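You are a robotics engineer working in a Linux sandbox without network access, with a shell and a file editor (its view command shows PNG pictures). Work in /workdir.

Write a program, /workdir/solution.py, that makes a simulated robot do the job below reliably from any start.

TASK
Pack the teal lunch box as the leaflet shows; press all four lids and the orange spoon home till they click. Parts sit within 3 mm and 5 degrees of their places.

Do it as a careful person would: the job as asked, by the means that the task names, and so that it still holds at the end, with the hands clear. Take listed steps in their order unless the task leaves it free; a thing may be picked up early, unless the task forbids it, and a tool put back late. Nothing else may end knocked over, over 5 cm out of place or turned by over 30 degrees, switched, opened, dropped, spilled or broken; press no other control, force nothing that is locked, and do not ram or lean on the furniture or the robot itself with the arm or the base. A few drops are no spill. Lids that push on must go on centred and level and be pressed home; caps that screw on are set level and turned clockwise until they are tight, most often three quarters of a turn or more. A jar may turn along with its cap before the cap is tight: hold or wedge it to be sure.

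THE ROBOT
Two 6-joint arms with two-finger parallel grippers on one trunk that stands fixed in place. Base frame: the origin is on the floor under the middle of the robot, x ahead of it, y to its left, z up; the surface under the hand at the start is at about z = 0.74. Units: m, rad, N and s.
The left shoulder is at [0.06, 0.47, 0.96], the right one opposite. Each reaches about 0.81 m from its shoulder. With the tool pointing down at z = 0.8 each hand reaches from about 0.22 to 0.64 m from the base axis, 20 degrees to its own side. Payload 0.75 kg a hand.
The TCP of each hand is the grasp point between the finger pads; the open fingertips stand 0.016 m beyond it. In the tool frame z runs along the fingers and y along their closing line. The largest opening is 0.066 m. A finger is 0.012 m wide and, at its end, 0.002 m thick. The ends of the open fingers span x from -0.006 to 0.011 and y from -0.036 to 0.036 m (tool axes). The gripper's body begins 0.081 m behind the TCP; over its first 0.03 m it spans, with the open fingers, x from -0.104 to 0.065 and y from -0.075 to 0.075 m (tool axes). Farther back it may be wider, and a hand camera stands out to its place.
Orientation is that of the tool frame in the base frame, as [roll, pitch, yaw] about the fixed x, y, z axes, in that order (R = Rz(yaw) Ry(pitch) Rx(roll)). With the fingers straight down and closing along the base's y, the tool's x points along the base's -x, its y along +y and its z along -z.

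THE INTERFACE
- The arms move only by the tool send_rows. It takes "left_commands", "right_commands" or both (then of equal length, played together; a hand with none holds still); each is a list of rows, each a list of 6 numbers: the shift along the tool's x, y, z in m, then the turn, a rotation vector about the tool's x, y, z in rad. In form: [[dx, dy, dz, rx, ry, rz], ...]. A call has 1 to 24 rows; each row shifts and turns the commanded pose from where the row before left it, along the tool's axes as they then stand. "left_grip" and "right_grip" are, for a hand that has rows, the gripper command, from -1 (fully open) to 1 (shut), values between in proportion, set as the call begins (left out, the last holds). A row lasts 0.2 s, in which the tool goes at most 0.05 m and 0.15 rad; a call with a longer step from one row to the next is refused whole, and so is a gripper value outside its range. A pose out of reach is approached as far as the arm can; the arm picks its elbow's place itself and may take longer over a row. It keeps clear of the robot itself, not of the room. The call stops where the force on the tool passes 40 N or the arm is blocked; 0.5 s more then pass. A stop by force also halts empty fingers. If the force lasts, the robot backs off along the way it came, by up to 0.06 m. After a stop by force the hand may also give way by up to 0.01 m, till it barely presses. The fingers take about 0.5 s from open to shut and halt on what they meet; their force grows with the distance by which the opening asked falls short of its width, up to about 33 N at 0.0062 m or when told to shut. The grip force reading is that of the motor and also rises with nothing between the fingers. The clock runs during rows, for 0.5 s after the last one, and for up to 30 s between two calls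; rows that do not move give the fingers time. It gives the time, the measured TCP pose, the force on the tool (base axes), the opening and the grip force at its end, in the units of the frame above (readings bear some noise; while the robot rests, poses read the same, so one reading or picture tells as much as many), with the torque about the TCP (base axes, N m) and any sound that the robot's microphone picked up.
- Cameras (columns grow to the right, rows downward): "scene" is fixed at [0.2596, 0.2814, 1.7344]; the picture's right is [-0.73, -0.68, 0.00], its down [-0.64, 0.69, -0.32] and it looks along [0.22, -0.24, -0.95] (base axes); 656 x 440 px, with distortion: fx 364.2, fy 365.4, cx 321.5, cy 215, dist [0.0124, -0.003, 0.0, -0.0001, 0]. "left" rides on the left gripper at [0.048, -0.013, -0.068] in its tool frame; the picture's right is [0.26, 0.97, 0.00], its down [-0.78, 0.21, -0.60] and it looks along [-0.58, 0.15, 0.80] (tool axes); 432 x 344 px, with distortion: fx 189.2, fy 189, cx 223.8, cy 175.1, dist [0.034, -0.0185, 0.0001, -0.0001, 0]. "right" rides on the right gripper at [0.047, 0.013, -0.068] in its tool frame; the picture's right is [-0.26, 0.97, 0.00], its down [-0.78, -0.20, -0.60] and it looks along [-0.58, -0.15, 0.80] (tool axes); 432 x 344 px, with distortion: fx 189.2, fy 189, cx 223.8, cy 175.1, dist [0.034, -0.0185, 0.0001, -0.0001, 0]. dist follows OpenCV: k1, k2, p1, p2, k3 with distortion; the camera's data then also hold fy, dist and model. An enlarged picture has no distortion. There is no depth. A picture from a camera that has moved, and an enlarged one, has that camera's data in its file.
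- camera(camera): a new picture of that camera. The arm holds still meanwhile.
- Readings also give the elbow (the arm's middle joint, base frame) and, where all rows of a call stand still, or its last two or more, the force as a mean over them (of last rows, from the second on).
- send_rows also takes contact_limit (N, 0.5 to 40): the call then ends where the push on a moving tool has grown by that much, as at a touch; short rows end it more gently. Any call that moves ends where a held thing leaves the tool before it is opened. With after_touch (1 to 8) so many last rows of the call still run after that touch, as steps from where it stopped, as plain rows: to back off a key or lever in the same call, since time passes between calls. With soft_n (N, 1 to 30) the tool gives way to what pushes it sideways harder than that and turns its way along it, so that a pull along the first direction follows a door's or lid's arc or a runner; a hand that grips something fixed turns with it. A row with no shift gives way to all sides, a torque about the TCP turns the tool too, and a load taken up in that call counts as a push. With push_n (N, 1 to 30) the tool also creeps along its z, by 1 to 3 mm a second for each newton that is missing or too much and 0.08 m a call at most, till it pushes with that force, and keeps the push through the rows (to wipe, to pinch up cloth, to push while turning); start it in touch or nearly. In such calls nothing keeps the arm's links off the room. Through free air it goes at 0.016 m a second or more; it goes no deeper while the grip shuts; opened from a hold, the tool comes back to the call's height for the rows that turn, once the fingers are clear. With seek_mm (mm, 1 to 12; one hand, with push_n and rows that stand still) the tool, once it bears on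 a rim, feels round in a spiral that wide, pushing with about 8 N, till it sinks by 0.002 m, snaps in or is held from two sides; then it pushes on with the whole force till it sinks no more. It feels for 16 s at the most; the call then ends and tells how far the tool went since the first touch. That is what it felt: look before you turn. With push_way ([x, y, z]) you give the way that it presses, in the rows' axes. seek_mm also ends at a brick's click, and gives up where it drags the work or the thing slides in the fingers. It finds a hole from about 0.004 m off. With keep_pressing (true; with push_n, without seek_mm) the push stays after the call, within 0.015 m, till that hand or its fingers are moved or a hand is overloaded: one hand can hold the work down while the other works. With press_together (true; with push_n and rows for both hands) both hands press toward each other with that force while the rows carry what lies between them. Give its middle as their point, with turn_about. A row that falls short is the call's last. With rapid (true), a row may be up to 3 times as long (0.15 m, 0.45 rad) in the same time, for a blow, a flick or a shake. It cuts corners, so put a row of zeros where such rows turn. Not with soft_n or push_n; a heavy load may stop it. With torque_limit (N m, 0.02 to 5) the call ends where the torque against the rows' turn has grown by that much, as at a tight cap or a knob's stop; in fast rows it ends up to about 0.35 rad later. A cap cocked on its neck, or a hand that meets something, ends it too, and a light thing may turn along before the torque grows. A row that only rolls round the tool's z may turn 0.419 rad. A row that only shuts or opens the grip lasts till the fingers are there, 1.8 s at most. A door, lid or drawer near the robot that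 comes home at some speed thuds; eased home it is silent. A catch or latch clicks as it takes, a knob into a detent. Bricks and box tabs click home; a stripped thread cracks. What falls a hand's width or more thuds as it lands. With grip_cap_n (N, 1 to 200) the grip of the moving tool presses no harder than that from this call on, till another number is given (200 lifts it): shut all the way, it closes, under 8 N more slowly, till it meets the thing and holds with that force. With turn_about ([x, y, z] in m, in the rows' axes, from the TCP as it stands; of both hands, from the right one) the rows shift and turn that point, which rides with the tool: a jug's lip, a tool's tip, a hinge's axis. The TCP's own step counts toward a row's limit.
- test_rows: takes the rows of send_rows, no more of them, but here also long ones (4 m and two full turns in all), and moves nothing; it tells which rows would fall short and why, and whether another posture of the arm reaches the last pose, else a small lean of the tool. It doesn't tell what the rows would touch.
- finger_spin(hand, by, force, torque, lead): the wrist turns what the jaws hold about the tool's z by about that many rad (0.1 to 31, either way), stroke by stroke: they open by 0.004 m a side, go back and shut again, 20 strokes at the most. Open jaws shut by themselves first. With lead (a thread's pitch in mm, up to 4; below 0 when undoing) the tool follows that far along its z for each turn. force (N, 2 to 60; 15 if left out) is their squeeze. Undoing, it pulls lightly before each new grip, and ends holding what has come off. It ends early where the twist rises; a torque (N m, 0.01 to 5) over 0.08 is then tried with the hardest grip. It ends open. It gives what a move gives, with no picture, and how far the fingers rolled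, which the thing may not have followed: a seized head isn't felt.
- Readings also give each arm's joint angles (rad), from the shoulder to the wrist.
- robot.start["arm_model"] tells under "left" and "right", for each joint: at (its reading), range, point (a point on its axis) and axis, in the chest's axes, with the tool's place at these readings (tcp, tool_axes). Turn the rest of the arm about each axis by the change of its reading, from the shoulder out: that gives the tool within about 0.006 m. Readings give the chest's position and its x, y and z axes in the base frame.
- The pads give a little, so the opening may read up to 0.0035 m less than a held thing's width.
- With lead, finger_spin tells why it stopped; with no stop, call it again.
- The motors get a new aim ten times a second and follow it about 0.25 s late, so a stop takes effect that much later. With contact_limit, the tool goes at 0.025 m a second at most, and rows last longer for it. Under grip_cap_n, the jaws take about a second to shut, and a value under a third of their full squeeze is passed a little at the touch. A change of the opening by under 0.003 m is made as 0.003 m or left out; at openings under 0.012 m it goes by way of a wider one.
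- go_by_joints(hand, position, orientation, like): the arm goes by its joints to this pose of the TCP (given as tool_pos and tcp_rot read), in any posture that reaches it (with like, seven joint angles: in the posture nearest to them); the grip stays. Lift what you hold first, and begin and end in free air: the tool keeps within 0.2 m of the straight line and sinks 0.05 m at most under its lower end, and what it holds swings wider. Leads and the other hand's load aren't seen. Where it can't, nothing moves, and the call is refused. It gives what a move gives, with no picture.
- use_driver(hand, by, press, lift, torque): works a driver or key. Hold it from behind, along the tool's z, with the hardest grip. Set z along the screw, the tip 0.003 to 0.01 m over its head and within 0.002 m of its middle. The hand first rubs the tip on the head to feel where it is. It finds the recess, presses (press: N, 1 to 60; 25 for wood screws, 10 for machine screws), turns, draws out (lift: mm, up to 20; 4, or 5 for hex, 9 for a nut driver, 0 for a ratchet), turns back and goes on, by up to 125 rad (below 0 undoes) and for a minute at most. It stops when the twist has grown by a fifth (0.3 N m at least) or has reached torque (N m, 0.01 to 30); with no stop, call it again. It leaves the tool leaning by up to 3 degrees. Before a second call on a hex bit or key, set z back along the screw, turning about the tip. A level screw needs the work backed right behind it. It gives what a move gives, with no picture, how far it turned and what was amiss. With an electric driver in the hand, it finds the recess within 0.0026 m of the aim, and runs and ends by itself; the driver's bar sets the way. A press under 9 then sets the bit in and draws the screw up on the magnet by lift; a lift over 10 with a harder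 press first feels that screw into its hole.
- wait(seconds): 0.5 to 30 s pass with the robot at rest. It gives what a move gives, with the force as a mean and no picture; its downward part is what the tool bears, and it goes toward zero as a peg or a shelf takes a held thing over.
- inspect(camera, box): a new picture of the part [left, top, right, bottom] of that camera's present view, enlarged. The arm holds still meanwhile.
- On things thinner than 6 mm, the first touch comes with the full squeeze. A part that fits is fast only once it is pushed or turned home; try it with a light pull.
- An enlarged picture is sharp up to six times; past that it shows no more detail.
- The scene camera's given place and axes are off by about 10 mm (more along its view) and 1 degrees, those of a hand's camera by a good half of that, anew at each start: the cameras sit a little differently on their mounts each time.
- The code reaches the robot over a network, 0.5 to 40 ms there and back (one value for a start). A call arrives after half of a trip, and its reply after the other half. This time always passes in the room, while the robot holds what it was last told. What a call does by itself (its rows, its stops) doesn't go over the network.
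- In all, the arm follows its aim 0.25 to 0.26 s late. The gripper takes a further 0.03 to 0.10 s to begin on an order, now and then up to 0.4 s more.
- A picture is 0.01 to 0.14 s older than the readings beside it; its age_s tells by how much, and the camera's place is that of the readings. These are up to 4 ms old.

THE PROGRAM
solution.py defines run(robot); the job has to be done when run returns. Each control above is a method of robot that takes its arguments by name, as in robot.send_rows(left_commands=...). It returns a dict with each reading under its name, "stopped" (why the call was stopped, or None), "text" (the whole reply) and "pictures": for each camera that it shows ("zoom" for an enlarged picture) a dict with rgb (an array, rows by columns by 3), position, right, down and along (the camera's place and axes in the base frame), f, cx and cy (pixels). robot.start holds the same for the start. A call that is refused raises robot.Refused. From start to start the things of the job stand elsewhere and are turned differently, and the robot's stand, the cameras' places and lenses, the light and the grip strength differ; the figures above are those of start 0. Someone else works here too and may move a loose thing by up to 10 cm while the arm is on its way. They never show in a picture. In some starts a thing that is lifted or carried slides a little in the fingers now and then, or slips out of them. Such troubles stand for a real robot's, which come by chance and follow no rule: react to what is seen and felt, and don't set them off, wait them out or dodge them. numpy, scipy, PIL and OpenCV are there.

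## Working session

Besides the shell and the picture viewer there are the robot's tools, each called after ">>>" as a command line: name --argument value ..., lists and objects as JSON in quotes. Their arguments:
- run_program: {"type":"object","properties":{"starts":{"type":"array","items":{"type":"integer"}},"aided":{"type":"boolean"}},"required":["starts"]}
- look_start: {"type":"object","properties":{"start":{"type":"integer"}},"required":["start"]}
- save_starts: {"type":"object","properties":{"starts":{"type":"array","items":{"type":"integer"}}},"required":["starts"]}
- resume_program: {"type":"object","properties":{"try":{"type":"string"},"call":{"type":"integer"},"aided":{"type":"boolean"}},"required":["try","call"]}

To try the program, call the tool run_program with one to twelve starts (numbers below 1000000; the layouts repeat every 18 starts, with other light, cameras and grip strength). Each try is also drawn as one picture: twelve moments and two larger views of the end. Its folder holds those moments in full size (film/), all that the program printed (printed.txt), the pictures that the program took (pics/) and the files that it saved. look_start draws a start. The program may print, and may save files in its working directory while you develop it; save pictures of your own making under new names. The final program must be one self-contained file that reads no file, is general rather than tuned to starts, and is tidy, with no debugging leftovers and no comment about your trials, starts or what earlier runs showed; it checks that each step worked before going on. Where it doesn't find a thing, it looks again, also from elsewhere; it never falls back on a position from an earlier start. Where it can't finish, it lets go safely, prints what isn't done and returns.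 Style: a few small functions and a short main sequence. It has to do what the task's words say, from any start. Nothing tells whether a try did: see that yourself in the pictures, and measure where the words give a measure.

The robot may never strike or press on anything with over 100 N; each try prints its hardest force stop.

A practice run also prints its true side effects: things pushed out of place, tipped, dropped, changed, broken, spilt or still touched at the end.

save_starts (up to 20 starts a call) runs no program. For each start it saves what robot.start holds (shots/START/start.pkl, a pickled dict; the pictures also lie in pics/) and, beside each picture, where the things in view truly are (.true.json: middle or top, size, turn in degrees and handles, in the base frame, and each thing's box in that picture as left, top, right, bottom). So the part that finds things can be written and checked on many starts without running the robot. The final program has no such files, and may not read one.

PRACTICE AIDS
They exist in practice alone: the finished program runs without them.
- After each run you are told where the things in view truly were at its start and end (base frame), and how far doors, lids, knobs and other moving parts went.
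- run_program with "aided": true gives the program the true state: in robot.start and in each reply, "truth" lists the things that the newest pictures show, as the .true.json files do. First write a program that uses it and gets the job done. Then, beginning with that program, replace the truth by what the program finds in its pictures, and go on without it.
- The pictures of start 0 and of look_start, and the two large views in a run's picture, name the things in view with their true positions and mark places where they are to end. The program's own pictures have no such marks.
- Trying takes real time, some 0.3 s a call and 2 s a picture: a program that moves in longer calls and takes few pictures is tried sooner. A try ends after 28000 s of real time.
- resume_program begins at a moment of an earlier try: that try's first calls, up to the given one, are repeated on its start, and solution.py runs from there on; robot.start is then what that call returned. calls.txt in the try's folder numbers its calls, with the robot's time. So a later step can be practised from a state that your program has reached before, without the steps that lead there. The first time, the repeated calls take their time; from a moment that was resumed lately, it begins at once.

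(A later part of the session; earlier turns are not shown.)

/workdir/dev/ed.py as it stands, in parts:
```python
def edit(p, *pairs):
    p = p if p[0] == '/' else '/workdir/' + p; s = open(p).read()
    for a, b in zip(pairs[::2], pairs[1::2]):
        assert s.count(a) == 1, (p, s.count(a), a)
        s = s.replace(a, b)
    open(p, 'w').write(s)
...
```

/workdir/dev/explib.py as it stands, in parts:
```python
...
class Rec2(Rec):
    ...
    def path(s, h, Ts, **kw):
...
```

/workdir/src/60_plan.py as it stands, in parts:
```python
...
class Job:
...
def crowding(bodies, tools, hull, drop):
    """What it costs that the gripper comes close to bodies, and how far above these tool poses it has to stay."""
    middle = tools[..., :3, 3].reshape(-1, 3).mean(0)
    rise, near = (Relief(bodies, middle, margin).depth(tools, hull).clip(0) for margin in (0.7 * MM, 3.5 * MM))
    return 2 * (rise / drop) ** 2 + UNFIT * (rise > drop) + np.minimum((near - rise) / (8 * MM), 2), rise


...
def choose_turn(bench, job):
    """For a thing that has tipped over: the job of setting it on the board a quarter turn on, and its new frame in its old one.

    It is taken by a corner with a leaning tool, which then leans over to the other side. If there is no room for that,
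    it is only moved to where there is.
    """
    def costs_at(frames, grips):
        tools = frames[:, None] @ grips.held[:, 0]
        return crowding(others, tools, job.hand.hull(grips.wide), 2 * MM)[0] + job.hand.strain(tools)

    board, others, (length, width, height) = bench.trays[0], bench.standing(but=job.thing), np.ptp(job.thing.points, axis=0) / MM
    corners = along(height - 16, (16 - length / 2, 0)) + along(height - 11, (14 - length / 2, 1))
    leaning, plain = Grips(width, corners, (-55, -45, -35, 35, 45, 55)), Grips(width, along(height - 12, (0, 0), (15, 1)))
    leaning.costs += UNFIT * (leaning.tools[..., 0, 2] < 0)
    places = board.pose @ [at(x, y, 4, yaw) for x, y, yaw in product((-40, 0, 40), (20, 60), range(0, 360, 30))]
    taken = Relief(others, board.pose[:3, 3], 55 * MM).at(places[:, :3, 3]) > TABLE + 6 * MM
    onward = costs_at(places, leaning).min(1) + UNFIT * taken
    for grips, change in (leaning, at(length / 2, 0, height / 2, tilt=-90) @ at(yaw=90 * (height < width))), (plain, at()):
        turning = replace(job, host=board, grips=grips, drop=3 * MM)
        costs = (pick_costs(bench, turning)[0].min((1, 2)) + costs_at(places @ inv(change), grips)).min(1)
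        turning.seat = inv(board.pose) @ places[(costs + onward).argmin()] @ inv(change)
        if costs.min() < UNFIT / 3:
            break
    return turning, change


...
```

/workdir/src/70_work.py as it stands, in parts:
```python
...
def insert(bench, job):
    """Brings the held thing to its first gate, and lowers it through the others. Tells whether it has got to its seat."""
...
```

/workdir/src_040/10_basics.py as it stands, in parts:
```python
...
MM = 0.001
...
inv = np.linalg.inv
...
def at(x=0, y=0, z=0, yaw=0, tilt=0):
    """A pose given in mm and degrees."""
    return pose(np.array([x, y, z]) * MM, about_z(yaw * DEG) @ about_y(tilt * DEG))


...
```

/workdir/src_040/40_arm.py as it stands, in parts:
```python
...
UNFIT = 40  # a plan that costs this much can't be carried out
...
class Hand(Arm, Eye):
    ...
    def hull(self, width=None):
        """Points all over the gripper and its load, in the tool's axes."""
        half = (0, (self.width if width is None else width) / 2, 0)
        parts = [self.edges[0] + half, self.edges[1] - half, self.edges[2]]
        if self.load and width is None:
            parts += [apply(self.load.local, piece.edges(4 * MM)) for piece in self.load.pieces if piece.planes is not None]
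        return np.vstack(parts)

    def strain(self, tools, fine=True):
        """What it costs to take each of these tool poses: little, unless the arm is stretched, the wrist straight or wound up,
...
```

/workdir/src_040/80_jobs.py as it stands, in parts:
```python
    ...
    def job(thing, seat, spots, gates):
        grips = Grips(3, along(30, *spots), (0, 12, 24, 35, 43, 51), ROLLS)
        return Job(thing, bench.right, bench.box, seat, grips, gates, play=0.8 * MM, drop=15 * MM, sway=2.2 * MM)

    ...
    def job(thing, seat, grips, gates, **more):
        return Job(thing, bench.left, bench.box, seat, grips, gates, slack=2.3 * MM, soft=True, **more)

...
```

```bash
cd /workdir; sed -n 20,135p src/70_work.py; cat src/80_jobs.py src/90_main.py
```

```text
    hand.go(start, end, goal, speed=FAST)
    hand.restart()


def snap(eyes, *things):
    """Pictures by these eyes; one that is far from the things takes a close-up of them."""
    points = np.vstack([apply(thing.pose, thing.points) for thing in things])
    return {eye: eye.picture(points if norm(points.mean(0) - eye.tool.pose[:3, 3]) > 0.2 else None) for eye in eyes}


def watch(bench, hand):
    """Takes an empty hand aside, to where its camera has the box in view."""
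    goal = hand.view(bench.box.pose[:3, 3] + (0, 0, 0.12), 0.39, 29)
    if not hand.load and norm(offset(hand.tool.pose, goal)[:3]) > 0.04:
        travel(bench, hand, goal)
        if bench.box.found:
            bench.adjust(snap([hand], bench.box), bench.box)


def viewpoints(bench, middle, overhead):
    """Gives eyes that have middle in view: the overhead one on demand, then the nearer empty hand from several sides."""
    for hand in bench.hands:
        watch(bench, hand)
    if overhead:
        yield bench.overhead
    hand = min(bench.hands, key=lambda hand: norm(hand.shoulder - middle) + (hand.load is not None))
    hand.grip(WIDE_OPEN)
    for view in VIEWS:
        travel(bench, hand, hand.view(middle, *view))
        yield hand


def identify(bench, thing, pictures, middle, reach, likely, least):
    """Looks for a thing in one picture: first in the likely places, then anywhere within reach of middle.

    One that has been lost may lie on any of its faces.
    """
    def clarity(tipped, least=np.inf):
        thing.lie(tipped)
        bench.choose(thing, pictures, bench.candidates(thing, *pictures.values(), middle, reach), ROUGH + thing.askew, least)
        return thing.clarity

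    likely = [place for place in likely if len(bench.vacant(thing, place[None, :3, 3]))]
    if not bench.choose(thing, pictures, likely, STANDING, 0.4, lead=10 * (thing.ends > 1)):
        clarity(max(range(len(thing.shapes)), key=clarity) if thing.lost and thing.shapes[1:] else 0, least)
    if thing.found and thing.radius > 0.1:
        bench.adjust(pictures, loose={thing: STANDING if likely else ROUGH})


def seek(bench, things, middle, reach, holders=()):
    """Looks for things around middle from one viewpoint after another. Holders gives likely places, by a thing's name.

    Some look alike, so all are first only rated, and those that show most clearly then claim their places first.
    """
    size = min(thing.radius for thing in things)
    for eye in viewpoints(bench, middle, overhead=size > 0.13):
        pictures = {eye: eye.picture(middle + grid((1, 1, 0), 1) * (reach + size / 2))}
        for thing, match in bench.adjust(pictures).items():
            thing.found &= not (thing in things and match.count > 20 and match.share < 0.4)
        for least in (np.inf, 0.55)[len(things) == 1:]:
            for thing in sorted(things, key=lambda thing: -thing.clarity):
                if not thing.found:
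                    identify(bench, thing, pictures, middle, reach, dict(holders).get(thing.name, ()), least)
        loose = [thing for thing in bench.standing() if bench.box not in thing.chain()]
        for one, other in combinations(loose, 2):
            if one.resembles(other) and {one, other} & set(things):
                bench.tell_apart((one, other), pictures[eye])
        if all(thing.found for thing in things):
            return True
    return False


def find_again(bench, thing):
    """Looks for a thing that is not where the map has it: nearby first, then farther around."""
    thing.attach(None)
    thing.found, thing.lost, middle, yaw = False, True, np.r_[thing.pose[:2, 3], TABLE], yaw_of(thing.pose)
    if any(seek(bench, [thing], middle, reach) for reach in (0.13, 0.3)) and thing.shapes[1:]:
        travel(bench, bench.left, bench.left.view(thing.pose[:3, 3], 0.25, 88))  # on which face it lies shows best from above
        pictures, thing.found = {bench.left: bench.left.picture()}, False
        bench.adjust(pictures)
        identify(bench, thing, pictures, thing.pose[:3, 3], 0.04, (), 0.45)
    if not thing.found:
        raise Trouble(f"the {thing.name} is not to be found")
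    if (thing.ends > 1 or thing in bench.trays) and np.cos(yaw_of(thing.pose) - yaw) < 0:
        thing.local = thing.local @ at(yaw=180)
    if thing not in [bench.box] + bench.trays:
        inside = (np.abs(inv(bench.box.pose) @ thing.pose)[:2, 3] < (0.11, 0.075)).all()
        thing.attach(bench.box if inside else min(bench.trays, key=lambda tray: norm((tray.pose - thing.pose)[:3, 3])))


def take_stock(bench):
    """Looks from above whether all things are where the map has them, and finds those that aren't."""
    for hand in bench.hands:
        watch(bench, hand)
    for base in [bench.box] + bench.trays:
        pictures = snap([bench.overhead], base)
        matches = bench.adjust(pictures, base) if base.found else {}
        if total(matches, bench.family(base)).share < 0.35:
            find_again(bench, base)
            pictures = snap([bench.overhead], base)
            matches = bench.adjust(pictures, base)
        for thing in bench.family(base)[1:]:
            if thing in matches and matches[thing].count > 25 and matches[thing].share < 0.25 and base in bench.trays:
                place = bench.nudged(thing, pictures[bench.overhead], thing.local)
                thing.found = bench.choose(thing, pictures, [place], STANDING, 0.4) > 0
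    for thing in bench.kit:
        if not thing.found:
            find_again(bench, thing)


def require(bench, matches, thing, least):
    """Counts a thing as lost unless it and what it carries have shown in the pictures."""
    if max(matches[thing].share, total(matches, bench.family(thing)).share) < least:
        thing.found = False
        raise Trouble(f"the {thing.name} is not where it was")



# ---------------------------------------------------------------- the leaflet

ROLLS = ((0, 0), (5, 1), (-5, 1), (10, 4), (-10, 4), (16, 9), (-16, 9))  # of a grip, in degrees, with their costs


def divider_jobs(bench):
    def job(thing, seat, spots, gates):
        grips = Grips(3, along(30, *spots), (0, 12, 24, 35, 43, 51), ROLLS)
        return Job(thing, bench.right, bench.box, seat, grips, gates, play=0.8 * MM, drop=15 * MM, sway=2.2 * MM)

    long = bench.add("long divider", divider_shape(221, (3, 9, 35, 41)), ends=2, thin=True)
    gates = (*(at(x, 0, z, tilt=2) for x, z in ((-2.2, 61), (-1.8, 56), (1.2, 49), (0.8, 39))), at(z=29))
    jobs = [job(long, at(0, 12.5, 4.3), ((-20, 0), (-55, 0.8), (65, 1)), gates)]
    gates = tuple(at(x, 0, z) for x, z in ((2, 56), (2, 50), (-1, 49), (0, 36), (0, 27)))
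    for x in (6, 38):
        short = bench.add("short divider", divider_shape(86), 180, thin=True)
        jobs.append(job(short, at(x, -32.5, 4.3, 90), ((0, 0), (16, 0.5), (-16, 0.5), (30, 1.5), (-30, 1.5)), gates))
    return jobs


def pot_jobs(bench):
    pots = {colour: bench.add(f"{colour} {filling} pot", pot_shape(colour), 15)
            for colour, filling in (("green", "guacamole"), ("red", "salsa"), ("yellow", "queso"))}
    jobs = [Job(pot, bench.left, bench.box, at(x, 45, 4.3), Grips(48.5, [(0, 0, 25, 0, 0)]), (at(z=12),), drop=4 * MM)
            for pot, x in zip(pots.values(), (-70, 0, 70))]
    for colour, pot in pots.items():
        lid, grips = bench.add(f"{colour} pot lid", pot_lid_shape(colour), 15), Grips(57, [(0, 0, 2.5, 0, 0)])
        jobs.append(Job(lid, bench.left, pot, at(z=32), grips, (at(z=24),), play=0.8 * MM, stroke=4 * MM))
    return jobs


def food_jobs(bench):
    def job(thing, seat, grips, gates, stray=12 * MM, **more):
        return Job(thing, bench.left, bench.box, seat, grips, gates, slack=2.3 * MM, soft=True, stray=stray, **more)

    grips = Grips(36, [(x, 0, 18, 0, abs(x) / 3) for x in (0, -12, 12)])
    jobs = [job(bench.add("foil burrito", burrito_shape(), 180), at(-53.2, y, 4.3), grips, (),
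                stray=50 * MM, play=0.7 * MM, drop=40 * MM, squeeze=5, rocks=True) for y in (-54.3, -10.8)]
    ice = bench.add("blue ice pack", ice_shape(72, 20, 45), 180, fallen=(ice_shape(45, 20, 72), ice_shape(72, 45, 20)))
    mandarin = bench.add("mandarin", mandarin_shape(), 15)
    return jobs + [job(ice, at(22, -32.5, 4.3, 90), Grips(20, [(0, 0, 37, 0, 0)]), (at(z=50),), drop=10 * MM),
                   job(mandarin, at(75.2, -32.5, 4.3), Grips(50, [(0, 0, 14, 0, 0)]), (at(z=56),), drop=10 * MM, squeeze=5)]


def closing_jobs(bench):
    spoon = bench.add("orange spoon", spoon_shape())
    lid_grips = Grips(16, along(12, (0, 0), (15, 1), (-15, 1)), rolls=ROLLS[:3])
    spoon_grips = Grips(12, along(3, (-20, 0), (-10, 0.5), (-30, 0.5)), rolls=ROLLS[:3])
    return [Job(bench.lid, bench.right, bench.box, at(z=52), lid_grips, (at(z=9),),
                play=0.6 * MM, slack=1.6 * MM, stroke=1 * MM, held_home=True, covers=True),
            Job(spoon, bench.right, bench.lid, at(21.2, -50, 9), spoon_grips, (at(z=13),),
                play=0.7 * MM, slack=4 * MM, stroke=2.5 * MM, held_home=True)]


def list_jobs(bench):
    """The parts in the leaflet's order, with their places in the box. Its y leads to the side with the three rings."""
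    return divider_jobs(bench) + pot_jobs(bench) + food_jobs(bench) + closing_jobs(bench)


def find_tray(bench, hand, tray):
    """Finds a tray on a hand's side of the box. An arm may hide much of it from above, so the hand takes a second look."""
    if not any(seek(bench, [tray], bench.box.pose[:3, 3] - (0.04, 0.28 * hand.sign, 0), reach) for reach in (0.12, 0.2)):
        raise Trouble(f"the {tray.name} is not to be found")
    travel(bench, hand, hand.view(tray.pose[:3, 3], *VIEWS[0]))
    pictures = {hand: hand.picture()}
    bench.adjust(pictures)
    if bench.choose(tray, pictures, [tray.local] + bench.candidates(tray, pictures[hand], tray.pose[:3, 3], 0.12), lead=5) > 1:
        bench.adjust(pictures, loose={tray: ROUGH})
    tray.local = max((tray.local @ turned for turned in tray.symmetries), key=lambda place: place[0, 1])


def survey(bench, jobs):
    """Finds the box, the board and the tray, and the parts on these."""
    for hand in bench.hands:
        stops = viewpoints(bench, bench.box.pose[:3, 3] - (0, 0.1 * hand.sign, 0), overhead=True)
        if not (hand.find_mount() or any(hand.find_mount() for _ in stops)):
            raise Trouble(f"the {hand.side} camera does not see its fingers")
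    if not any(seek(bench, [bench.box], bench.box.pose[:3, 3], reach) for reach in (0.16, 0.3)):
        raise Trouble("the box is not to be found")
    for hand, name, width, colour in ((bench.left, "board", 228, "wood"), (bench.right, "tray", 268, "dark")):
        tray, parts = bench.add(name, tray_shape(width, colour), 180), [job.thing for job in jobs if job.hand is hand]
        find_tray(bench, hand, tray)
        bench.trays.append(tray)
        surroundings = bench.add("surroundings", surroundings_shape(width, -hand.sign))
        surroundings.parent, surroundings.found = tray, True
        holders = {"long divider": [tray.pose @ at(0, 85, 4, yaw) for yaw in (0, 180)],
                   "short divider": [tray.pose @ at(x, 142, 4) for x in (60, -60)]}
        if not any(seek(bench, parts, tray.pose[:3, 3], reach, holders) for reach in (0.18, 0.3)):
            raise Trouble("not found: " + ", ".join(part.name for part in parts if not part.found))
        for one, twin in combinations(parts, 2):
            if one.name == twin.name:
                one.local, twin.local = sorted((one.local, twin.local), key=lambda place: norm(place[:3, 3] - hand.shoulder))
        for part in parts:
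            part.attach(tray)
    for hand in bench.hands:
        bench.adjust(snap([hand], bench.box))


# ---------------------------------------------------------------- the whole job

def run(robot):
    bench = Bench(robot)
    jobs = list_jobs(bench)
    try:
        survey(bench, jobs)
        for number, job in enumerate(jobs):
            pack(bench, job, jobs[number + 1:])
    except Trouble as trouble:
        print(f"Giving up: {trouble}.")
    for job in jobs:
        if job.hand.load is job.thing:
            with suppress(Trouble):
                set_down(bench, job)
    for hand in bench.hands:
        with suppress(Trouble):
            watch(bench, hand)
    undone = [job.thing.name for job in jobs if not job.done or job.error > 3 * MM]
    print("Not done: " + ", ".join(undone) if undone else "The lunch box is packed and closed.")
```

```bash
cd /workdir; cat /tmp/tt.py; cat dev/rec.py; cat mk; cat src/50_bench.py
```

```text
from w import *
rng = np.random.default_rng(PART)
for d in sorted(glob.glob('/workdir/runs/039_*/log.pkl'))[PART::2]:
    R = Replay(d.split('/')[-2]); e = [x for x in R.S if x[1] == 'blue ice pack'][0]
    for rep in range(3):
        b, jobs, P, f, l = R.at(e[0], -1); out = []; job = jobs[11]; ice = job.thing; h = job.hand
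        ice.lie(2)
        for _ in range(50):
            ice.local = flat(*(e[-1]['frames'][b.kit.index(ice)][0][:3, 3] + (*rng.uniform(-.03, .03, 2), 0)), rng.uniform(0, np.pi))
            pts = apply(raised(ice.pose, 1.5 * MM), ice.pieces[0].edges(5 * MM))
            if (Relief(b.standing(but=ice), ice.pose[:3, 3], 0).at(pts) < pts[:, 2]).all(): break
        out.append(f'{(ice.local[:2, 3] / MM).round()} {yaw_of(ice.pose) / DEG:.0f}')
        try:
            for _ in range(4):
                if not ice.tipped: break
                t = time.time(); turning, change = choose_turn(b, job); grip, hold = choose_grip(b, turning)
                A = ice.pose @ grip; Z = min(turning.place @ ice.symmetries @ hold, key=lambda m: h.strain(m) + 99 * (m[2, 2] > 0))
                e3 = lambda m: Rotation.from_matrix(m[:3, :3] @ about_y(np.pi)).as_euler('yxz').__mul__(1 / DEG).round().astype(int)[::2]
                out.append(f'{e3(A)} s{h.strain(A, False):.1f}/{h.slack(h.solve(A)):.2f} -> {e3(Z)} s{h.strain(Z):.1f}/{h.slack(h.solve(Z)):.2f}')
                ice.local = turning.seat @ change; ice.lie(ice.tipped - int(change[2, 2] < 0.5))
            grip, hold = choose_grip(b, job); out.append(f'ok')
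        except Trouble as x: out.append(str(x))
        print(d.split('/')[-2][-3:], ' | '.join(out))


import pickle, time, os, traceback
np.set_printoptions(precision=2, suppress=True, linewidth=220)
LOG = open('log.txt', 'w'); U = spread(1, 1, 1, 1, 1, 1); TAP = None; T0 = time.time()
import builtins
def say(*a): builtins.print(f'[{len(TAP.log)} {TAP.time:.0f} {time.time() - T0:.0f}]', *a, file=LOG, flush=True)
class Tap:
    """records every call"""
    def __init__(s, robot):
        s.r = robot; s.start = robot.start; s.Refused = robot.Refused; s.log = [('start', {}, dict(robot.start), None)]; s.tag = None; s.truth = {}; s.time = 0; s.limit = 2600; s.seen = {}; s.see(robot.start)
    def see(s, r):
        if r.get('truth'): s.truth = r['truth']; s.seen.update({x['name']: [x] for x in s.truth})
    def __getattr__(s, name):
        def f(**kw):
            if s.time > s.limit: raise TimeoutError
            r = getattr(s.r, name)(**kw); s.log.append((name, kw, r, s.tag)); s.see(r); s.time = r.get('time', s.time)
            odd = {k: v for k, v in r.items() if v is not None and ('out of reach' in k or not k.startswith(('left', 'right', 'chest'))) and 'times;' not in k and 'allow a turn' not in k and 'so far' not in k and k not in ('text', 'truth', 'pictures', 'time')}
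            if odd or any(w in r.get('text', '') for w in ('click', 'thud', 'sound', 'heard')): say('   !!', odd, [l for l in r['text'].split('\n') if any(w in l for w in ('click', 'thud', 'sound', 'heard'))])
            return r
        return f
    def save(s): pickle.dump(s.log, open('log.pkl', 'wb'))
def overlay(P, bodies, scene, k=2, reach=2, gamma=0.75):
    im = (255 * (np.clip(P.rgb, 0, 255) / 255) ** gamma).astype(np.uint8)
    im = cv2.resize(im, None, fx=k, fy=k, interpolation=cv2.INTER_CUBIC)
    for l in trace(P, bodies, scene, fine=True):
        e, c = find_edges(P, l, reach); j = (np.abs(e) + 99 * (c == 0)).argmin(1); m, c = e[np.arange(len(j)), j], c[np.arange(len(j)), j]; px = P.project(apply(l.body.pose, l.points))[0]
        for u, mm, cc in zip(px, m, c):
            col = (0, 255, 0) if cc > 0 and abs(mm) < 0.6 else (255, 255, 0) if cc > 0 and abs(mm) < 1.3 else (255, 0, 0) if cc > 0 else (255, 0, 255)
            cv2.circle(im, tuple(np.round(((u + .5) * k - .5) * 8).astype(int)), 9, col, -1, cv2.LINE_AA, 3)
    return im
def short(n): return ''.join(w[:3] for w in n.split())
def state(b):
    fr = b.kit + [f for h in (*b.hands, b.overhead) for f in (h.tool, h.camera)]
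    return dict(frames=[(f.local.copy(), fr.index(f.parent) if f.parent else None, f.found) for f in fr], names=[t.name for t in b.kit], over=b.overhead.doubt,
                hands=[dict(bias=h.bias.copy(), memories=h.memories[-1:], doubt=h.doubt, q=h.q.copy(), width=h.width, load=b.kit.index(h.load) if h.load else None, arm=h.forearm.local, trim=h.trim.copy(), command=h.command.copy()) for h in b.hands])
STATES = []
def versus(b, thing, host):
    """map and truth: thing in the host's frame"""
    def true(t):
        c = [x for x in TAP.truth if x['name'] == t.name] or getattr(TAP, 'seen', {}).get(t.name) if t is host else [x for x in TAP.truth if x['name'] == t.name]
        if not c: return None
        x = min(c, key=lambda x: norm(t.pose[:2, 3] - SHIFT[0] - x['centre'][:2])); return flat(*x['centre'], x['yaw'] * DEG)
    SHIFT = [np.zeros(2)]; h = true(host)
    if h is None: return ''
    SHIFT[0] = host.pose[:2, 3] - h[:2, 3]; a = true(thing)
    if a is None or h is None: return ''
    m = inv(h) @ a
    c = lambda t: pose((t.points.min(0) + t.points.max(0)) / 2); e = inv(host.pose @ c(host)) @ thing.pose @ c(thing)
    return f'true {m[:3, 3] / MM} yaw {yaw_of(m) / DEG:.0f} tilt {[x.get("tilt") for x in TAP.truth if x["name"] == thing.name]} map-true {(e - m)[:3, 3] / MM}'
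def spy():
    g = globals(); adjust = Bench.adjust
    def adjust2(b, pictures, focus=None, loose=(), fixed=()):
        before = {h: h.tool.local for h in pictures}; n = len(TAP.log); STATES.append((n, TAP.tag, [h.side for h in pictures], focus and b.kit.index(focus), {b.kit.index(k): v for k, v in dict(loose).items()}, state(b)))
        M = adjust(b, pictures, focus, loose, fixed)
        say('  look', *[f'{h.side[0]} {offset(before[h], h.tool.local) / U}' for h in pictures], ' '.join(f'{short(t.name)}:{m.share:.2f}/{m.count}' for t, m in M.items() if m.count > 9))
        for h, P in pictures.items():
            cv2.imwrite(f'v{n:04d}{h.side[0]}.jpg', overlay(P, b.things() + h.fingers, b.scene())[..., ::-1])
            if h.load: say('    in hand', h.load.local[:3, 3] / MM, Rotation.from_matrix(h.load.local[:3, :3]).as_euler('xyz') / DEG, ' in box', offset(np.eye(4), inv(b.box.pose) @ h.load.pose) / U, versus(b, h.load, b.box))
        return M
    Bench.adjust = adjust2
    swoop = Arm.swoop
    def swoop2(h, top, goal, spot, wrist):
        n = len(TAP.log); swoop(h, top, goal, spot, wrist); say('  swoop', len(TAP.log) - n, offset(goal @ pose(spot), h.read @ pose(spot)) / U, 'dq', (h.q[3:] - wrist) * 1000)
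    tv = g['travel']
    def tv2(b, h, goal):
        r = h.reading(goal); tv(b, h, goal); say('  swoop travel', h.side[0], offset(r, h.read) / U)
    g['travel'] = tv2
    Arm.swoop = swoop2
    lower = Hand.lower
    def lower2(h, spot, *goals):
        ok = lower(h, spot, *goals); say('  lower', ok, offset(goals[-1] @ pose(spot), h.tool.pose @ pose(spot)) / U); return ok
    Hand.lower = lower2
    press = Arm.press
    def press2(h, *a, **k):
        r = h.read; n = len(TAP.log); ok = press(h, *a, **k); say('  press', offset(r, h.read) / U, ' '.join('%.1f:%.0f%s' % ((x[2][h.side + '_tool_pos'][2] - r[2, 3]) / MM, x[2][h.side + '_force'][2], '*' * bool(x[2].get('heard'))) for x in TAP.log[n:])); return ok
    Arm.press = press2
    wr = Hand.wriggle
    def wr2(h, spot, goal, sway):
        wr(h, spot, goal, sway); say('  wriggle', offset(goal @ pose(spot), h.tool.pose @ pose(spot)) / U)
    Hand.wriggle = wr2
    slid = Bench.has_slid
    def slid2(b, h, P):
        l = h.load.local; r = slid(b, h, P)
        if r: say('SLID', offset(l, h.load.local) / U)
        return r
    Bench.has_slid = slid2
    g['print'] = lambda *a: say('TROUBLE', *a)
    cs = g['check_seat']
    def cs2(b, job):
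        try: cs(b, job)
        finally: say('END', job.thing.name, np.array(job.misfit()) / U[[0, 0, 3]], 'done' * job.done, versus(b, job.thing, b.box))
    g['check_seat'] = cs2
    grip = Hand.grip
    def grip2(h, w, *a):
        grip(h, w, *a); say(f'  grip {h.side[0]} {w / MM:.1f} -> {h.width / MM:.1f}', TAP.log[-1][2][h.side + '_grip_force'])
    Hand.grip = grip2
    def traced(name, show):
        f = g[name]
        def f2(*a, **k):
            say(name, *[x.thing.name if isinstance(x, Job) else getattr(x, 'name', getattr(x, 'side', '')) for x in a[1:]]); t = time.process_time()
            r = f(*a, **k)
            if show: say(' ', name, '->', show(r, *a), f'cpu {time.process_time() - t:.1f}')
            return r
        g[name] = f2
    def eul(m): return f'{apply(m, TIP) / MM} {Rotation.from_matrix(m[:3, :3] @ about_y(np.pi)).as_euler("yxz") / DEG}'
    for name, show in dict(seek=lambda r, *a: r, find_again=None, tamp=None, nudge=None, turn_over=None, set_down=None, choose_turn=lambda r, b, job: (job.thing.tipped, (r[0].seat @ r[1])[:2, 3] / MM, round(yaw_of(r[0].place @ r[1]) / DEG)), choose_push=lambda r, b, job: (r[0][:3, 3] @ b.box.pose[:3, :3] / MM, eul(inv(b.box.pose) @ r[1]), apply(inv(b.box.pose) @ r[2], TIP) / MM), put_back=None, fetch=None, deliver=None, take_stock=None, choose_grip=lambda r, *a: (eul(r[0]), eul(r[1])[-16:]), choose_seat=lambda r, *a: (round(yaw_of(r[0]) / DEG), round(r[1] / MM, 1)),
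                           choose_stand=lambda r, b, *a: (b.box.pose[:2, 3] / MM, round(yaw_of(b.box.pose) / DEG), r and (r[0].side, eul(r[1]), r[3][:2, 3] / MM, round(yaw_of(r[3]) / DEG)))).items():
        if name in g: traced(name, show)
real_run = globals().get('run')
def main(R):
    g = globals(); pk = g['pack']
    def pk2(b, job, rest): R.tag = job.thing.name; return pk(b, job, rest)
    g['pack'] = pk2
    real_run(R)
def run(robot):
    global TAP
    TAP = Tap(robot); spy()
    try: main(TAP)
    except Exception: say(traceback.format_exc())
    finally: TAP.save(); pickle.dump(STATES, open('states.pkl', 'wb')); say('cpu', time.process_time())
#!/bin/bash
# mk dev/x.py : solution.py = sources + recorder + experiment
cd /workdir; cat src/*.py dev/rec.py "$@" > solution.py; python3 -m py_compile solution.py


# ---------------------------------------------------------------- the map

PACKED, STANDING = spread(1, 1, 0, 0, 0, 0.5), spread(2.5, 2.5, 0, 0, 0, 1)
ASTRAY, ROUGH = spread(4, 4, 0, 0, 0, 3), spread(8, 8, 0, 0, 0, 5)
FIXED = np.zeros(6)
HELD, RELEASED = spread(1.5, 0.7, 1.5, 1, 2, 1), spread(2, 2, 2, 2, 2, 3)


class Relief:
    """How high the bodies, each widened by margin, stand around a spot."""

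    CELL, SIZE = 0.5 * MM, 1500

    def __init__(self, bodies, middle, margin):
        self.corner, self.heights = middle[:2] - self.CELL * self.SIZE / 2, np.full((self.SIZE, self.SIZE), TABLE, np.float32)
        slices = []
        for points in (apply(body.pose, piece.points) for body in bodies for piece in body.pieces if piece.planes is not None):
            slices += [points[points[:, 2] > level - 0.6 * MM] for level in np.unique(points[:, 2].round(3))]
        for points in sorted(slices, key=lambda points: points[:, 2].min()):
            hull = cv2.convexHull(self.cells(points))
            cv2.fillConvexPoly(self.heights, hull, float(points[:, 2].min()))
            cv2.polylines(self.heights, [hull], True, float(points[:, 2].min()), max(1, round(2 * margin / self.CELL)))

    def cells(self, points):
        return np.round((points[..., :2] - self.corner) / self.CELL).astype(np.int32)

    def at(self, points):
        cells = self.cells(points).clip(0, self.SIZE - 1)
        return self.heights[cells[..., 1], cells[..., 0]]

    def depth(self, poses, points):
        """For each pose, how far it would have to rise for all its points to be free."""
        world = apply_each(poses, points)
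        return (self.at(world) - world[..., 2]).max(-1)


class Bench:
    """The two hands, and the map of the things that they have found."""

    def __init__(self, robot):
        self.robot = Link(robot)
        self.hands = self.left, self.right = Hand(self.robot, "left"), Hand(self.robot, "right")
        self.overhead = Overhead(self.robot)
        self.kit, self.trays = [], []
        self.box, self.lid = self.add("teal lunch box", box_shape(), ends=2), self.add("lunch box lid", box_lid_shape(), ends=2)
        self.box.local = flat(0.45, 0.03, TABLE)  # where the search for it begins

    def add(self, *details, **more):
        self.kit.append(Body(*details, **more))
        return self.kit[-1]

    def other(self, hand):
        return self.left if hand is self.right else self.right

    def things(self):
        return [thing for thing in self.kit if all(frame.found for frame in thing.chain())]

    def family(self, thing):
        """A thing and all that it carries."""
        return [other for other in self.kit if thing in other.chain()]

    def standing(self, but=None):
        """The things that no hand holds, without one of them and what it carries."""
        return [thing for thing in self.things() if not {but, self.left.tool, self.right.tool} & set(thing.chain())]

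    def scene(self):
        return self.things() + [part for hand in self.hands for part in hand.parts + [hand.forearm]]

    def align(self, eye, pictures, marks):
        """Shifts a tool's pose to where its picture of the marks, and the others' pictures of its load, roughly fit."""
        own = pictures[eye]
        sights = [(own, trace(own, marks, self.scene()), -1)]
        others = [picture for picture in pictures.values() if eye.load and picture is not own]
        sights += [(other, trace(other, [eye.load], self.scene()), 1) for other in others]
        depths = [own.project(apply(line.body.pose, line.points))[1] for _, lines, _ in sights for line in lines]
        if depths:
            depth, (shift, tilt) = np.median(np.concatenate(depths)), 2.4 * eye.spread()[[0, 3]]
            across, step = np.hypot(shift, tilt * depth), 3 * depth / own.f
            shifts = grid((across, across, shift), (step, step, 0.02 * depth)) @ eye.camera.pose[:3, :3].T
            eye.tool.local = pose(best_shifts(sights, shifts, 3, across / 2.4)[0][0]) @ eye.tool.local

    def nudged(self, thing, picture, place):
        """A place for a standing thing, shifted by up to a finger's width to where the thing roughly fits a picture."""
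        before, thing.local = thing.local, place
        lines = trace(picture, self.family(thing), self.scene())
        if lines:
            step = max(1.5 * picture.project(thing.pose[:3, 3])[1] / picture.f, 0.8 * MM)
            shift = best_shifts([(picture, lines, 1)], grid((12 * MM, 12 * MM, 0), step), 2.5, 7 * MM)[0][0]
            place = place @ inv(thing.pose) @ pose(shift) @ thing.pose
        thing.local = before
        return place

    def adjust(self, pictures, focus=None, loose=(), fixed=()):
        """Fits the map and the cameras to pictures, given by eye. The loose things come with the doubt in their poses."""
        things, eyes = self.things(), sorted((eye for eye in pictures if eye not in fixed), key=lambda eye: bool(eye.load))
        marks = [thing for thing in self.standing() if not focus or focus.chain()[-1] in thing.chain()]
        loose = {**{eye.load: HELD for eye in eyes if eye.load}, **({focus: ASTRAY + focus.askew} if focus else {}), **dict(loose)}
        guess = Guess({**{thing: PACKED if thing.parent else STANDING for thing in things}, **loose,
                       **{thing: FIXED for thing in things if thing in fixed}, **{eye.tool: eye.spread() for eye in eyes}})
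        bodies, results = things + [finger for eye in eyes if eye.load for finger in eye.fingers], []
        for twist in (0, 1.3, -1.3):
            guess.undo()
            for eye in eyes:
                eye.tool.local = moved(eye.tool.local, twist * eye.spread() * np.r_[0, 0, 0, eye.tool.pose[:3, 2]])
                self.align(eye, pictures, marks)
                if focus and focus not in fixed and eye is eyes[0] and twist >= 0:
                    focus.local = self.nudged(focus, pictures[eye], focus.local)
            matches = fit(pictures.values(), bodies, self.scene(), guess, ((24, 3), (10, 2), (5, 1), (2, 0)))
            whole = total(matches, {*marks, *loose})
            results.append((total(matches, things).merit - 1.5 * surprise(guess.offsets()), whole, matches, guess.present()))
            if whole.share > 0.8:
                break
        _, whole, matches, poses = max(results, key=lambda result: result[0])
        if whole.all_hits < 12 or whole.share < 0.38:
            guess.undo()
            return {thing: Match() for thing in things}
        guess.restore(poses)
        for thing, before in zip(things, guess.poses):
            match = total(matches, self.family(thing))
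            if match.share < (0.25 if thing in loose else 0.6 + 3 / (match.count + 1)):
                thing.local = before
        for eye in eyes:
            eye.trust(np.clip(2.4 - 3.3 * whole.share, 0, 0.6))
        return matches

    def vacant(self, thing, spots):
        """Those of the spots where nothing else stands, nor a twin close by, at the height of what is there."""
        others = self.standing(but=thing)
        spots = np.c_[spots[:, :2], Relief(others, spots.mean(0), 5 * MM).at(spots)]
        for twin in [other for other in others if other.name == thing.name]:
            spots = spots[norm(spots - twin.pose[:3, 3], axis=1) > 25 * MM]
        return spots[spots[:, 2] < TABLE + 6 * MM]

    def candidates(self, thing, picture, middle, reach):
        """The few poses, upright and within reach of middle, in which a thing's outline lies best on a picture."""
        step = max(2.5 * MM, 2.2 * picture.project(middle)[1] / picture.f)
        spots = self.vacant(thing, middle[:2] + grid((reach, reach), step))
        spots, family = spots[picture.contains(picture.project(spots)[0])], self.family(thing)
        trials, chosen, before = [], [], thing.local
        for yaw in np.arange(0, thing.period / thing.ends, 1.5 * step / thing.radius) if len(spots) else ():
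            thing.local = flat(*middle, yaw)
            lines = trace(picture, [body for body in family if body is thing or body.radius > 0.1], family, spacing=3, crop=False)
            shifts, scores = best_shifts([(picture, lines, 1)], spots - middle, 2.5)
            trials += [(score, flat(*(middle + shift), yaw)) for shift, score in zip(shifts[:60], scores)]
        for score, thing.local in sorted(trials, key=lambda trial: -trial[0])[:600]:
            if score > 0.2 and len(chosen) < 12 and all(norm((thing.local - other)[:3, 3]) > 12 * MM for _, other in chosen):
                chosen.append((score + 0.15 * tint(picture, thing), thing.local))
        thing.local, chosen = before, sorted(chosen, key=lambda trial: -trial[0])[:4]
        return [place @ at(yaw=180 * end) for _, place in chosen for end in range(thing.ends)]

    def choose(self, thing, pictures, places, doubt=ROUGH, least=0.55, lead=0):
        """Puts a thing into the map at that one of the places where it fits pictures best; the first has a lead.

        Gives the number of that place, from 1, or 0 if the thing has less than the least share of hits there.
        """
        results, family, before = [], self.family(thing), (thing.local, thing.found)
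        thing.found = True
        for number, thing.local in enumerate(places, 1):
            guess = Guess({thing: doubt, **{eye.tool: eye.spread() for eye in pictures}})
            match = total(fit(pictures.values(), family, self.scene(), guess), family)
            colour = np.mean([tint(picture, thing) for picture in pictures.values()])
            results.append((match.merit + 6 * colour + lead * (number == 1), match.share + 0.1 * colour, number, guess.present()))
            guess.undo()
        _, thing.clarity, number, poses = max(results, key=lambda result: result[0], default=(0, 0, 0, ()))
        if thing.clarity < least:
            thing.local, thing.found = before
            return 0
        guess.restore(poses)
        return number

    def tell_apart(self, pair, picture):
        """Lets two things that look alike trade places in the map, if a picture fits better that way."""
        before, places, merits = Guess(dict.fromkeys(pair, FIXED)), [thing.pose for thing in pair], []
        for order in (places, places[::-1]):
            for thing, place in zip(pair, order):
                thing.local = self.nudged(thing, picture, thing.local @ inv(thing.pose) @ place)
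            merits.append(total(fit([picture], pair, self.scene(), Guess(dict.fromkeys(pair, ASTRAY))), pair).merit)
        if merits[1] < merits[0] + 4:
            before.undo()

    def has_slid(self, hand, pictures):
        """Tells whether a load has slid or swung between the fingers, and if so follows it in the map."""
        thing, before, axes, trials = hand.load, hand.load.local, hand.tool.pose[:3, :3], []
        shifts = grid((21 * MM, 0, 21 * MM), 1.5 * MM) @ axes.T
        for swing in range(-24, 25, 6):
            thing.local = about(TIP, about_y(swing * DEG)) @ before
            sights = [(picture, trace(picture, [thing], self.scene()), 1) for picture in pictures.values()]
            best, scores = best_shifts(sights, shifts, 2.5, 20 * MM)
            trials.append((scores[0] - abs(swing) / 400, pose(best[0] @ axes) @ thing.local))
        thing.local, trials = before, sorted(trials, key=lambda trial: -trial[0])
        guess = Guess(dict.fromkeys([thing] + [eye.tool for eye in pictures], FIXED))
        slid = self.choose(thing, pictures, [before] + [place for _, place in trials[:3]], HELD, 0.4, lead=22) > 1
        if slid and norm(apply(thing.local, thing.points) - apply(before, thing.points), axis=1).max() > 3.5 * MM:
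            return True
        guess.undo()
        return False
```

```bash
cd /workdir; ./p <<'EOF'
from ed import *
edit('src/60_plan.py',
'''        return crowding(others, tools, job.hand.hull(grips.wide), 2 * MM)[0] + job.hand.strain(tools)
''','''        return crowding(others, tools, job.hand.hull(grips.wide), 1.5 * MM)[0] + job.hand.strain(tools) + grips.costs[:, 0]
''',
'''    onward = costs_at(places, leaning).min(1) + UNFIT * taken
    for grips, change in (leaning, at(length / 2, 0, height / 2, tilt=-90) @ at(yaw=90 * (height < width))), (plain, at()):
''','''    quarter = at(length / 2, 0, height / 2, tilt=-90) @ at(yaw=90 * (height < width))
    onward = (costs_at(places, leaning) + costs_at(places @ inv(quarter), leaning).min(0)).min(1) + 3 * UNFIT * taken
    for grips, change in (leaning, quarter), (plain, at()):
''')
EOF
grep -n "UNFIT" src/40_arm.py | head; (sed 's/PART/0/g' /tmp/tt.py | python3 -c "import sys; sys.path.insert(0,'dev'); exec(sys.stdin.read())" > /tmp/t0.txt 2>&1 &) ; cat p; sed 's/PART/1/g' /tmp/tt.py | ./p
```

```text
10:UNFIT = 40  # a plan that costs this much can't be carried out
314:        return (np.maximum(excesses, 0) ** 2).sum(0) + 0.3 * (1 + roll) + UNFIT * unfit
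#!/bin/bash
# runs python from stdin with dev/v.py loaded; removes the old picture first
cd /workdir; rm -f pics/a.png; { echo "import sys; sys.path.insert(0,'/workdir/dev')"; cat; } > /tmp/a$$.py; OMP_NUM_THREADS=1 python3 /tmp/a$$.py; rm /tmp/a$$.py
137 [  39. -104.] 7 | [0 7] s0.1/0.49 -> [ 0 30] s0.1/0.49 | [-35  30] s0.2/0.53 -> [ 55 -60] s7.4/0.13 | [35 30] s0.1/0.47 -> [-55  60] s0.4/0.32 | ok
137 [  57. -102.] -35 | [  0 -35] s0.0/0.52 -> [ 0 30] s0.1/0.49 | [-35  30] s0.2/0.53 -> [ 55 -60] s7.4/0.13 | [35 30] s0.1/0.47 -> [-55  60] s0.4/0.32 | ok
137 [  54. -121.] 87 | [-35  87] s0.5/0.33 -> [ 55 -60] s11.8/0.11 | [35 30] s0.1/0.47 -> [-55  60] s0.4/0.32 | ok
139 [  75. -105.] 5 | [45  5] s0.1/0.20 -> [-45  28] s3.3/0.57 | [-35 -62] s0.1/0.53 -> [ 55 -92] s0.2/0.19 | ok
139 [  34. -139.] 82 | [-55 -98] s0.4/0.30 -> [  35 -152] s1.1/0.47 | [-35 -62] s0.2/0.58 -> [ 55 -92] s0.2/0.19 | ok
139 [  64. -112.] 73 | [ -55 -107] s0.4/0.42 -> [  35 -152] s1.1/0.47 | [-35 -62] s0.2/0.58 -> [ 55 -92] s0.2/0.19 | ok
141 [  39. -119.] -6 | [ 0 -6] s0.1/0.56 -> [  0 -88] s0.1/0.37 | [35 92] s0.4/0.47 -> [-55 -88] s0.3/0.60 | [35  2] s0.3/0.21 -> [-55  92] s0.7/0.06 | ok
141 [  41. -113.] 65 | [ -55 -115] s0.3/0.42 -> [35  2] s0.1/0.25 | [ 35 -88] s0.1/0.39 -> [-55  92] s0.7/0.06 | ok
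141 [  46. -102.] 35 | [  35 -145] s0.2/0.58 -> [-55 -88] s0.3/0.60 | [35  2] s0.3/0.21 -> [-55  92] s0.7/0.06 | ok
143 [  50. -115.] 55 | [35 55] s0.2/0.64 -> [-55 -90] s0.3/0.57 | [35  0] s0.8/0.25 -> [-55  60] s0.4/0.32 | ok
143 [  39. -113.] 76 | [ -55 -104] s0.4/0.30 -> [35  0] s0.3/0.28 | [ 35 -90] s0.1/0.49 -> [-55  60] s0.4/0.32 | ok
143 [  52. -108.] -51 | [  0 -51] s0.0/0.52 -> [  0 -90] s0.2/0.44 | [-55 -90] s0.3/0.37 -> [35  0] s0.3/0.28 | [ 35 -90] s0.1/0.49 -> [-55  60] s0.4/0.32 | ok
145 [  48. -116.] -22 | [ 35 -22] s0.0/0.36 -> [ -55 -150] s1.3/0.16 | [ 35 -60] s0.3/0.33 -> [-55  60] s0.4/0.31 | ok
145 [  62. -121.] -55 | [  0 -55] s0.0/0.51 -> [  0 -90] s0.2/0.44 | [-55 -90] s0.3/0.37 -> [35  0] s0.6/0.28 | [ 35 -90] s0.1/0.49 -> [-55  60] s0.4/0.31 | ok
145 [  66. -114.] -8 | [35 -8] s0.0/0.36 -> [ -55 -150] s1.3/0.16 | [ 35 -60] s0.3/0.33 -> [-55  60] s0.4/0.31 | ok
147 [  65. -103.] 45 | [-35  45] s0.3/0.56 -> [  55 -122] s0.3/0.47 | [-35 -32] s8.4/0.25 -> [ 55 -92] s0.2/0.29 | ok
147 [  58. -104.] 5 | [0 5] s0.0/0.48 -> [  0 -62] s0.1/0.44 | [-35 -62] s0.3/0.53 -> [  55 -122] s0.3/0.47 | [-35 -32] s8.4/0.25 -> [ 55 -92] s0.2/0.29 | ok
147 [  60. -134.] -75 | [-35 105] s0.5/0.36 -> [  55 -122] s0.3/0.48 | [-35 -32] s8.4/0.25 -> [ 55 -92] s0.2/0.29 | ok
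```

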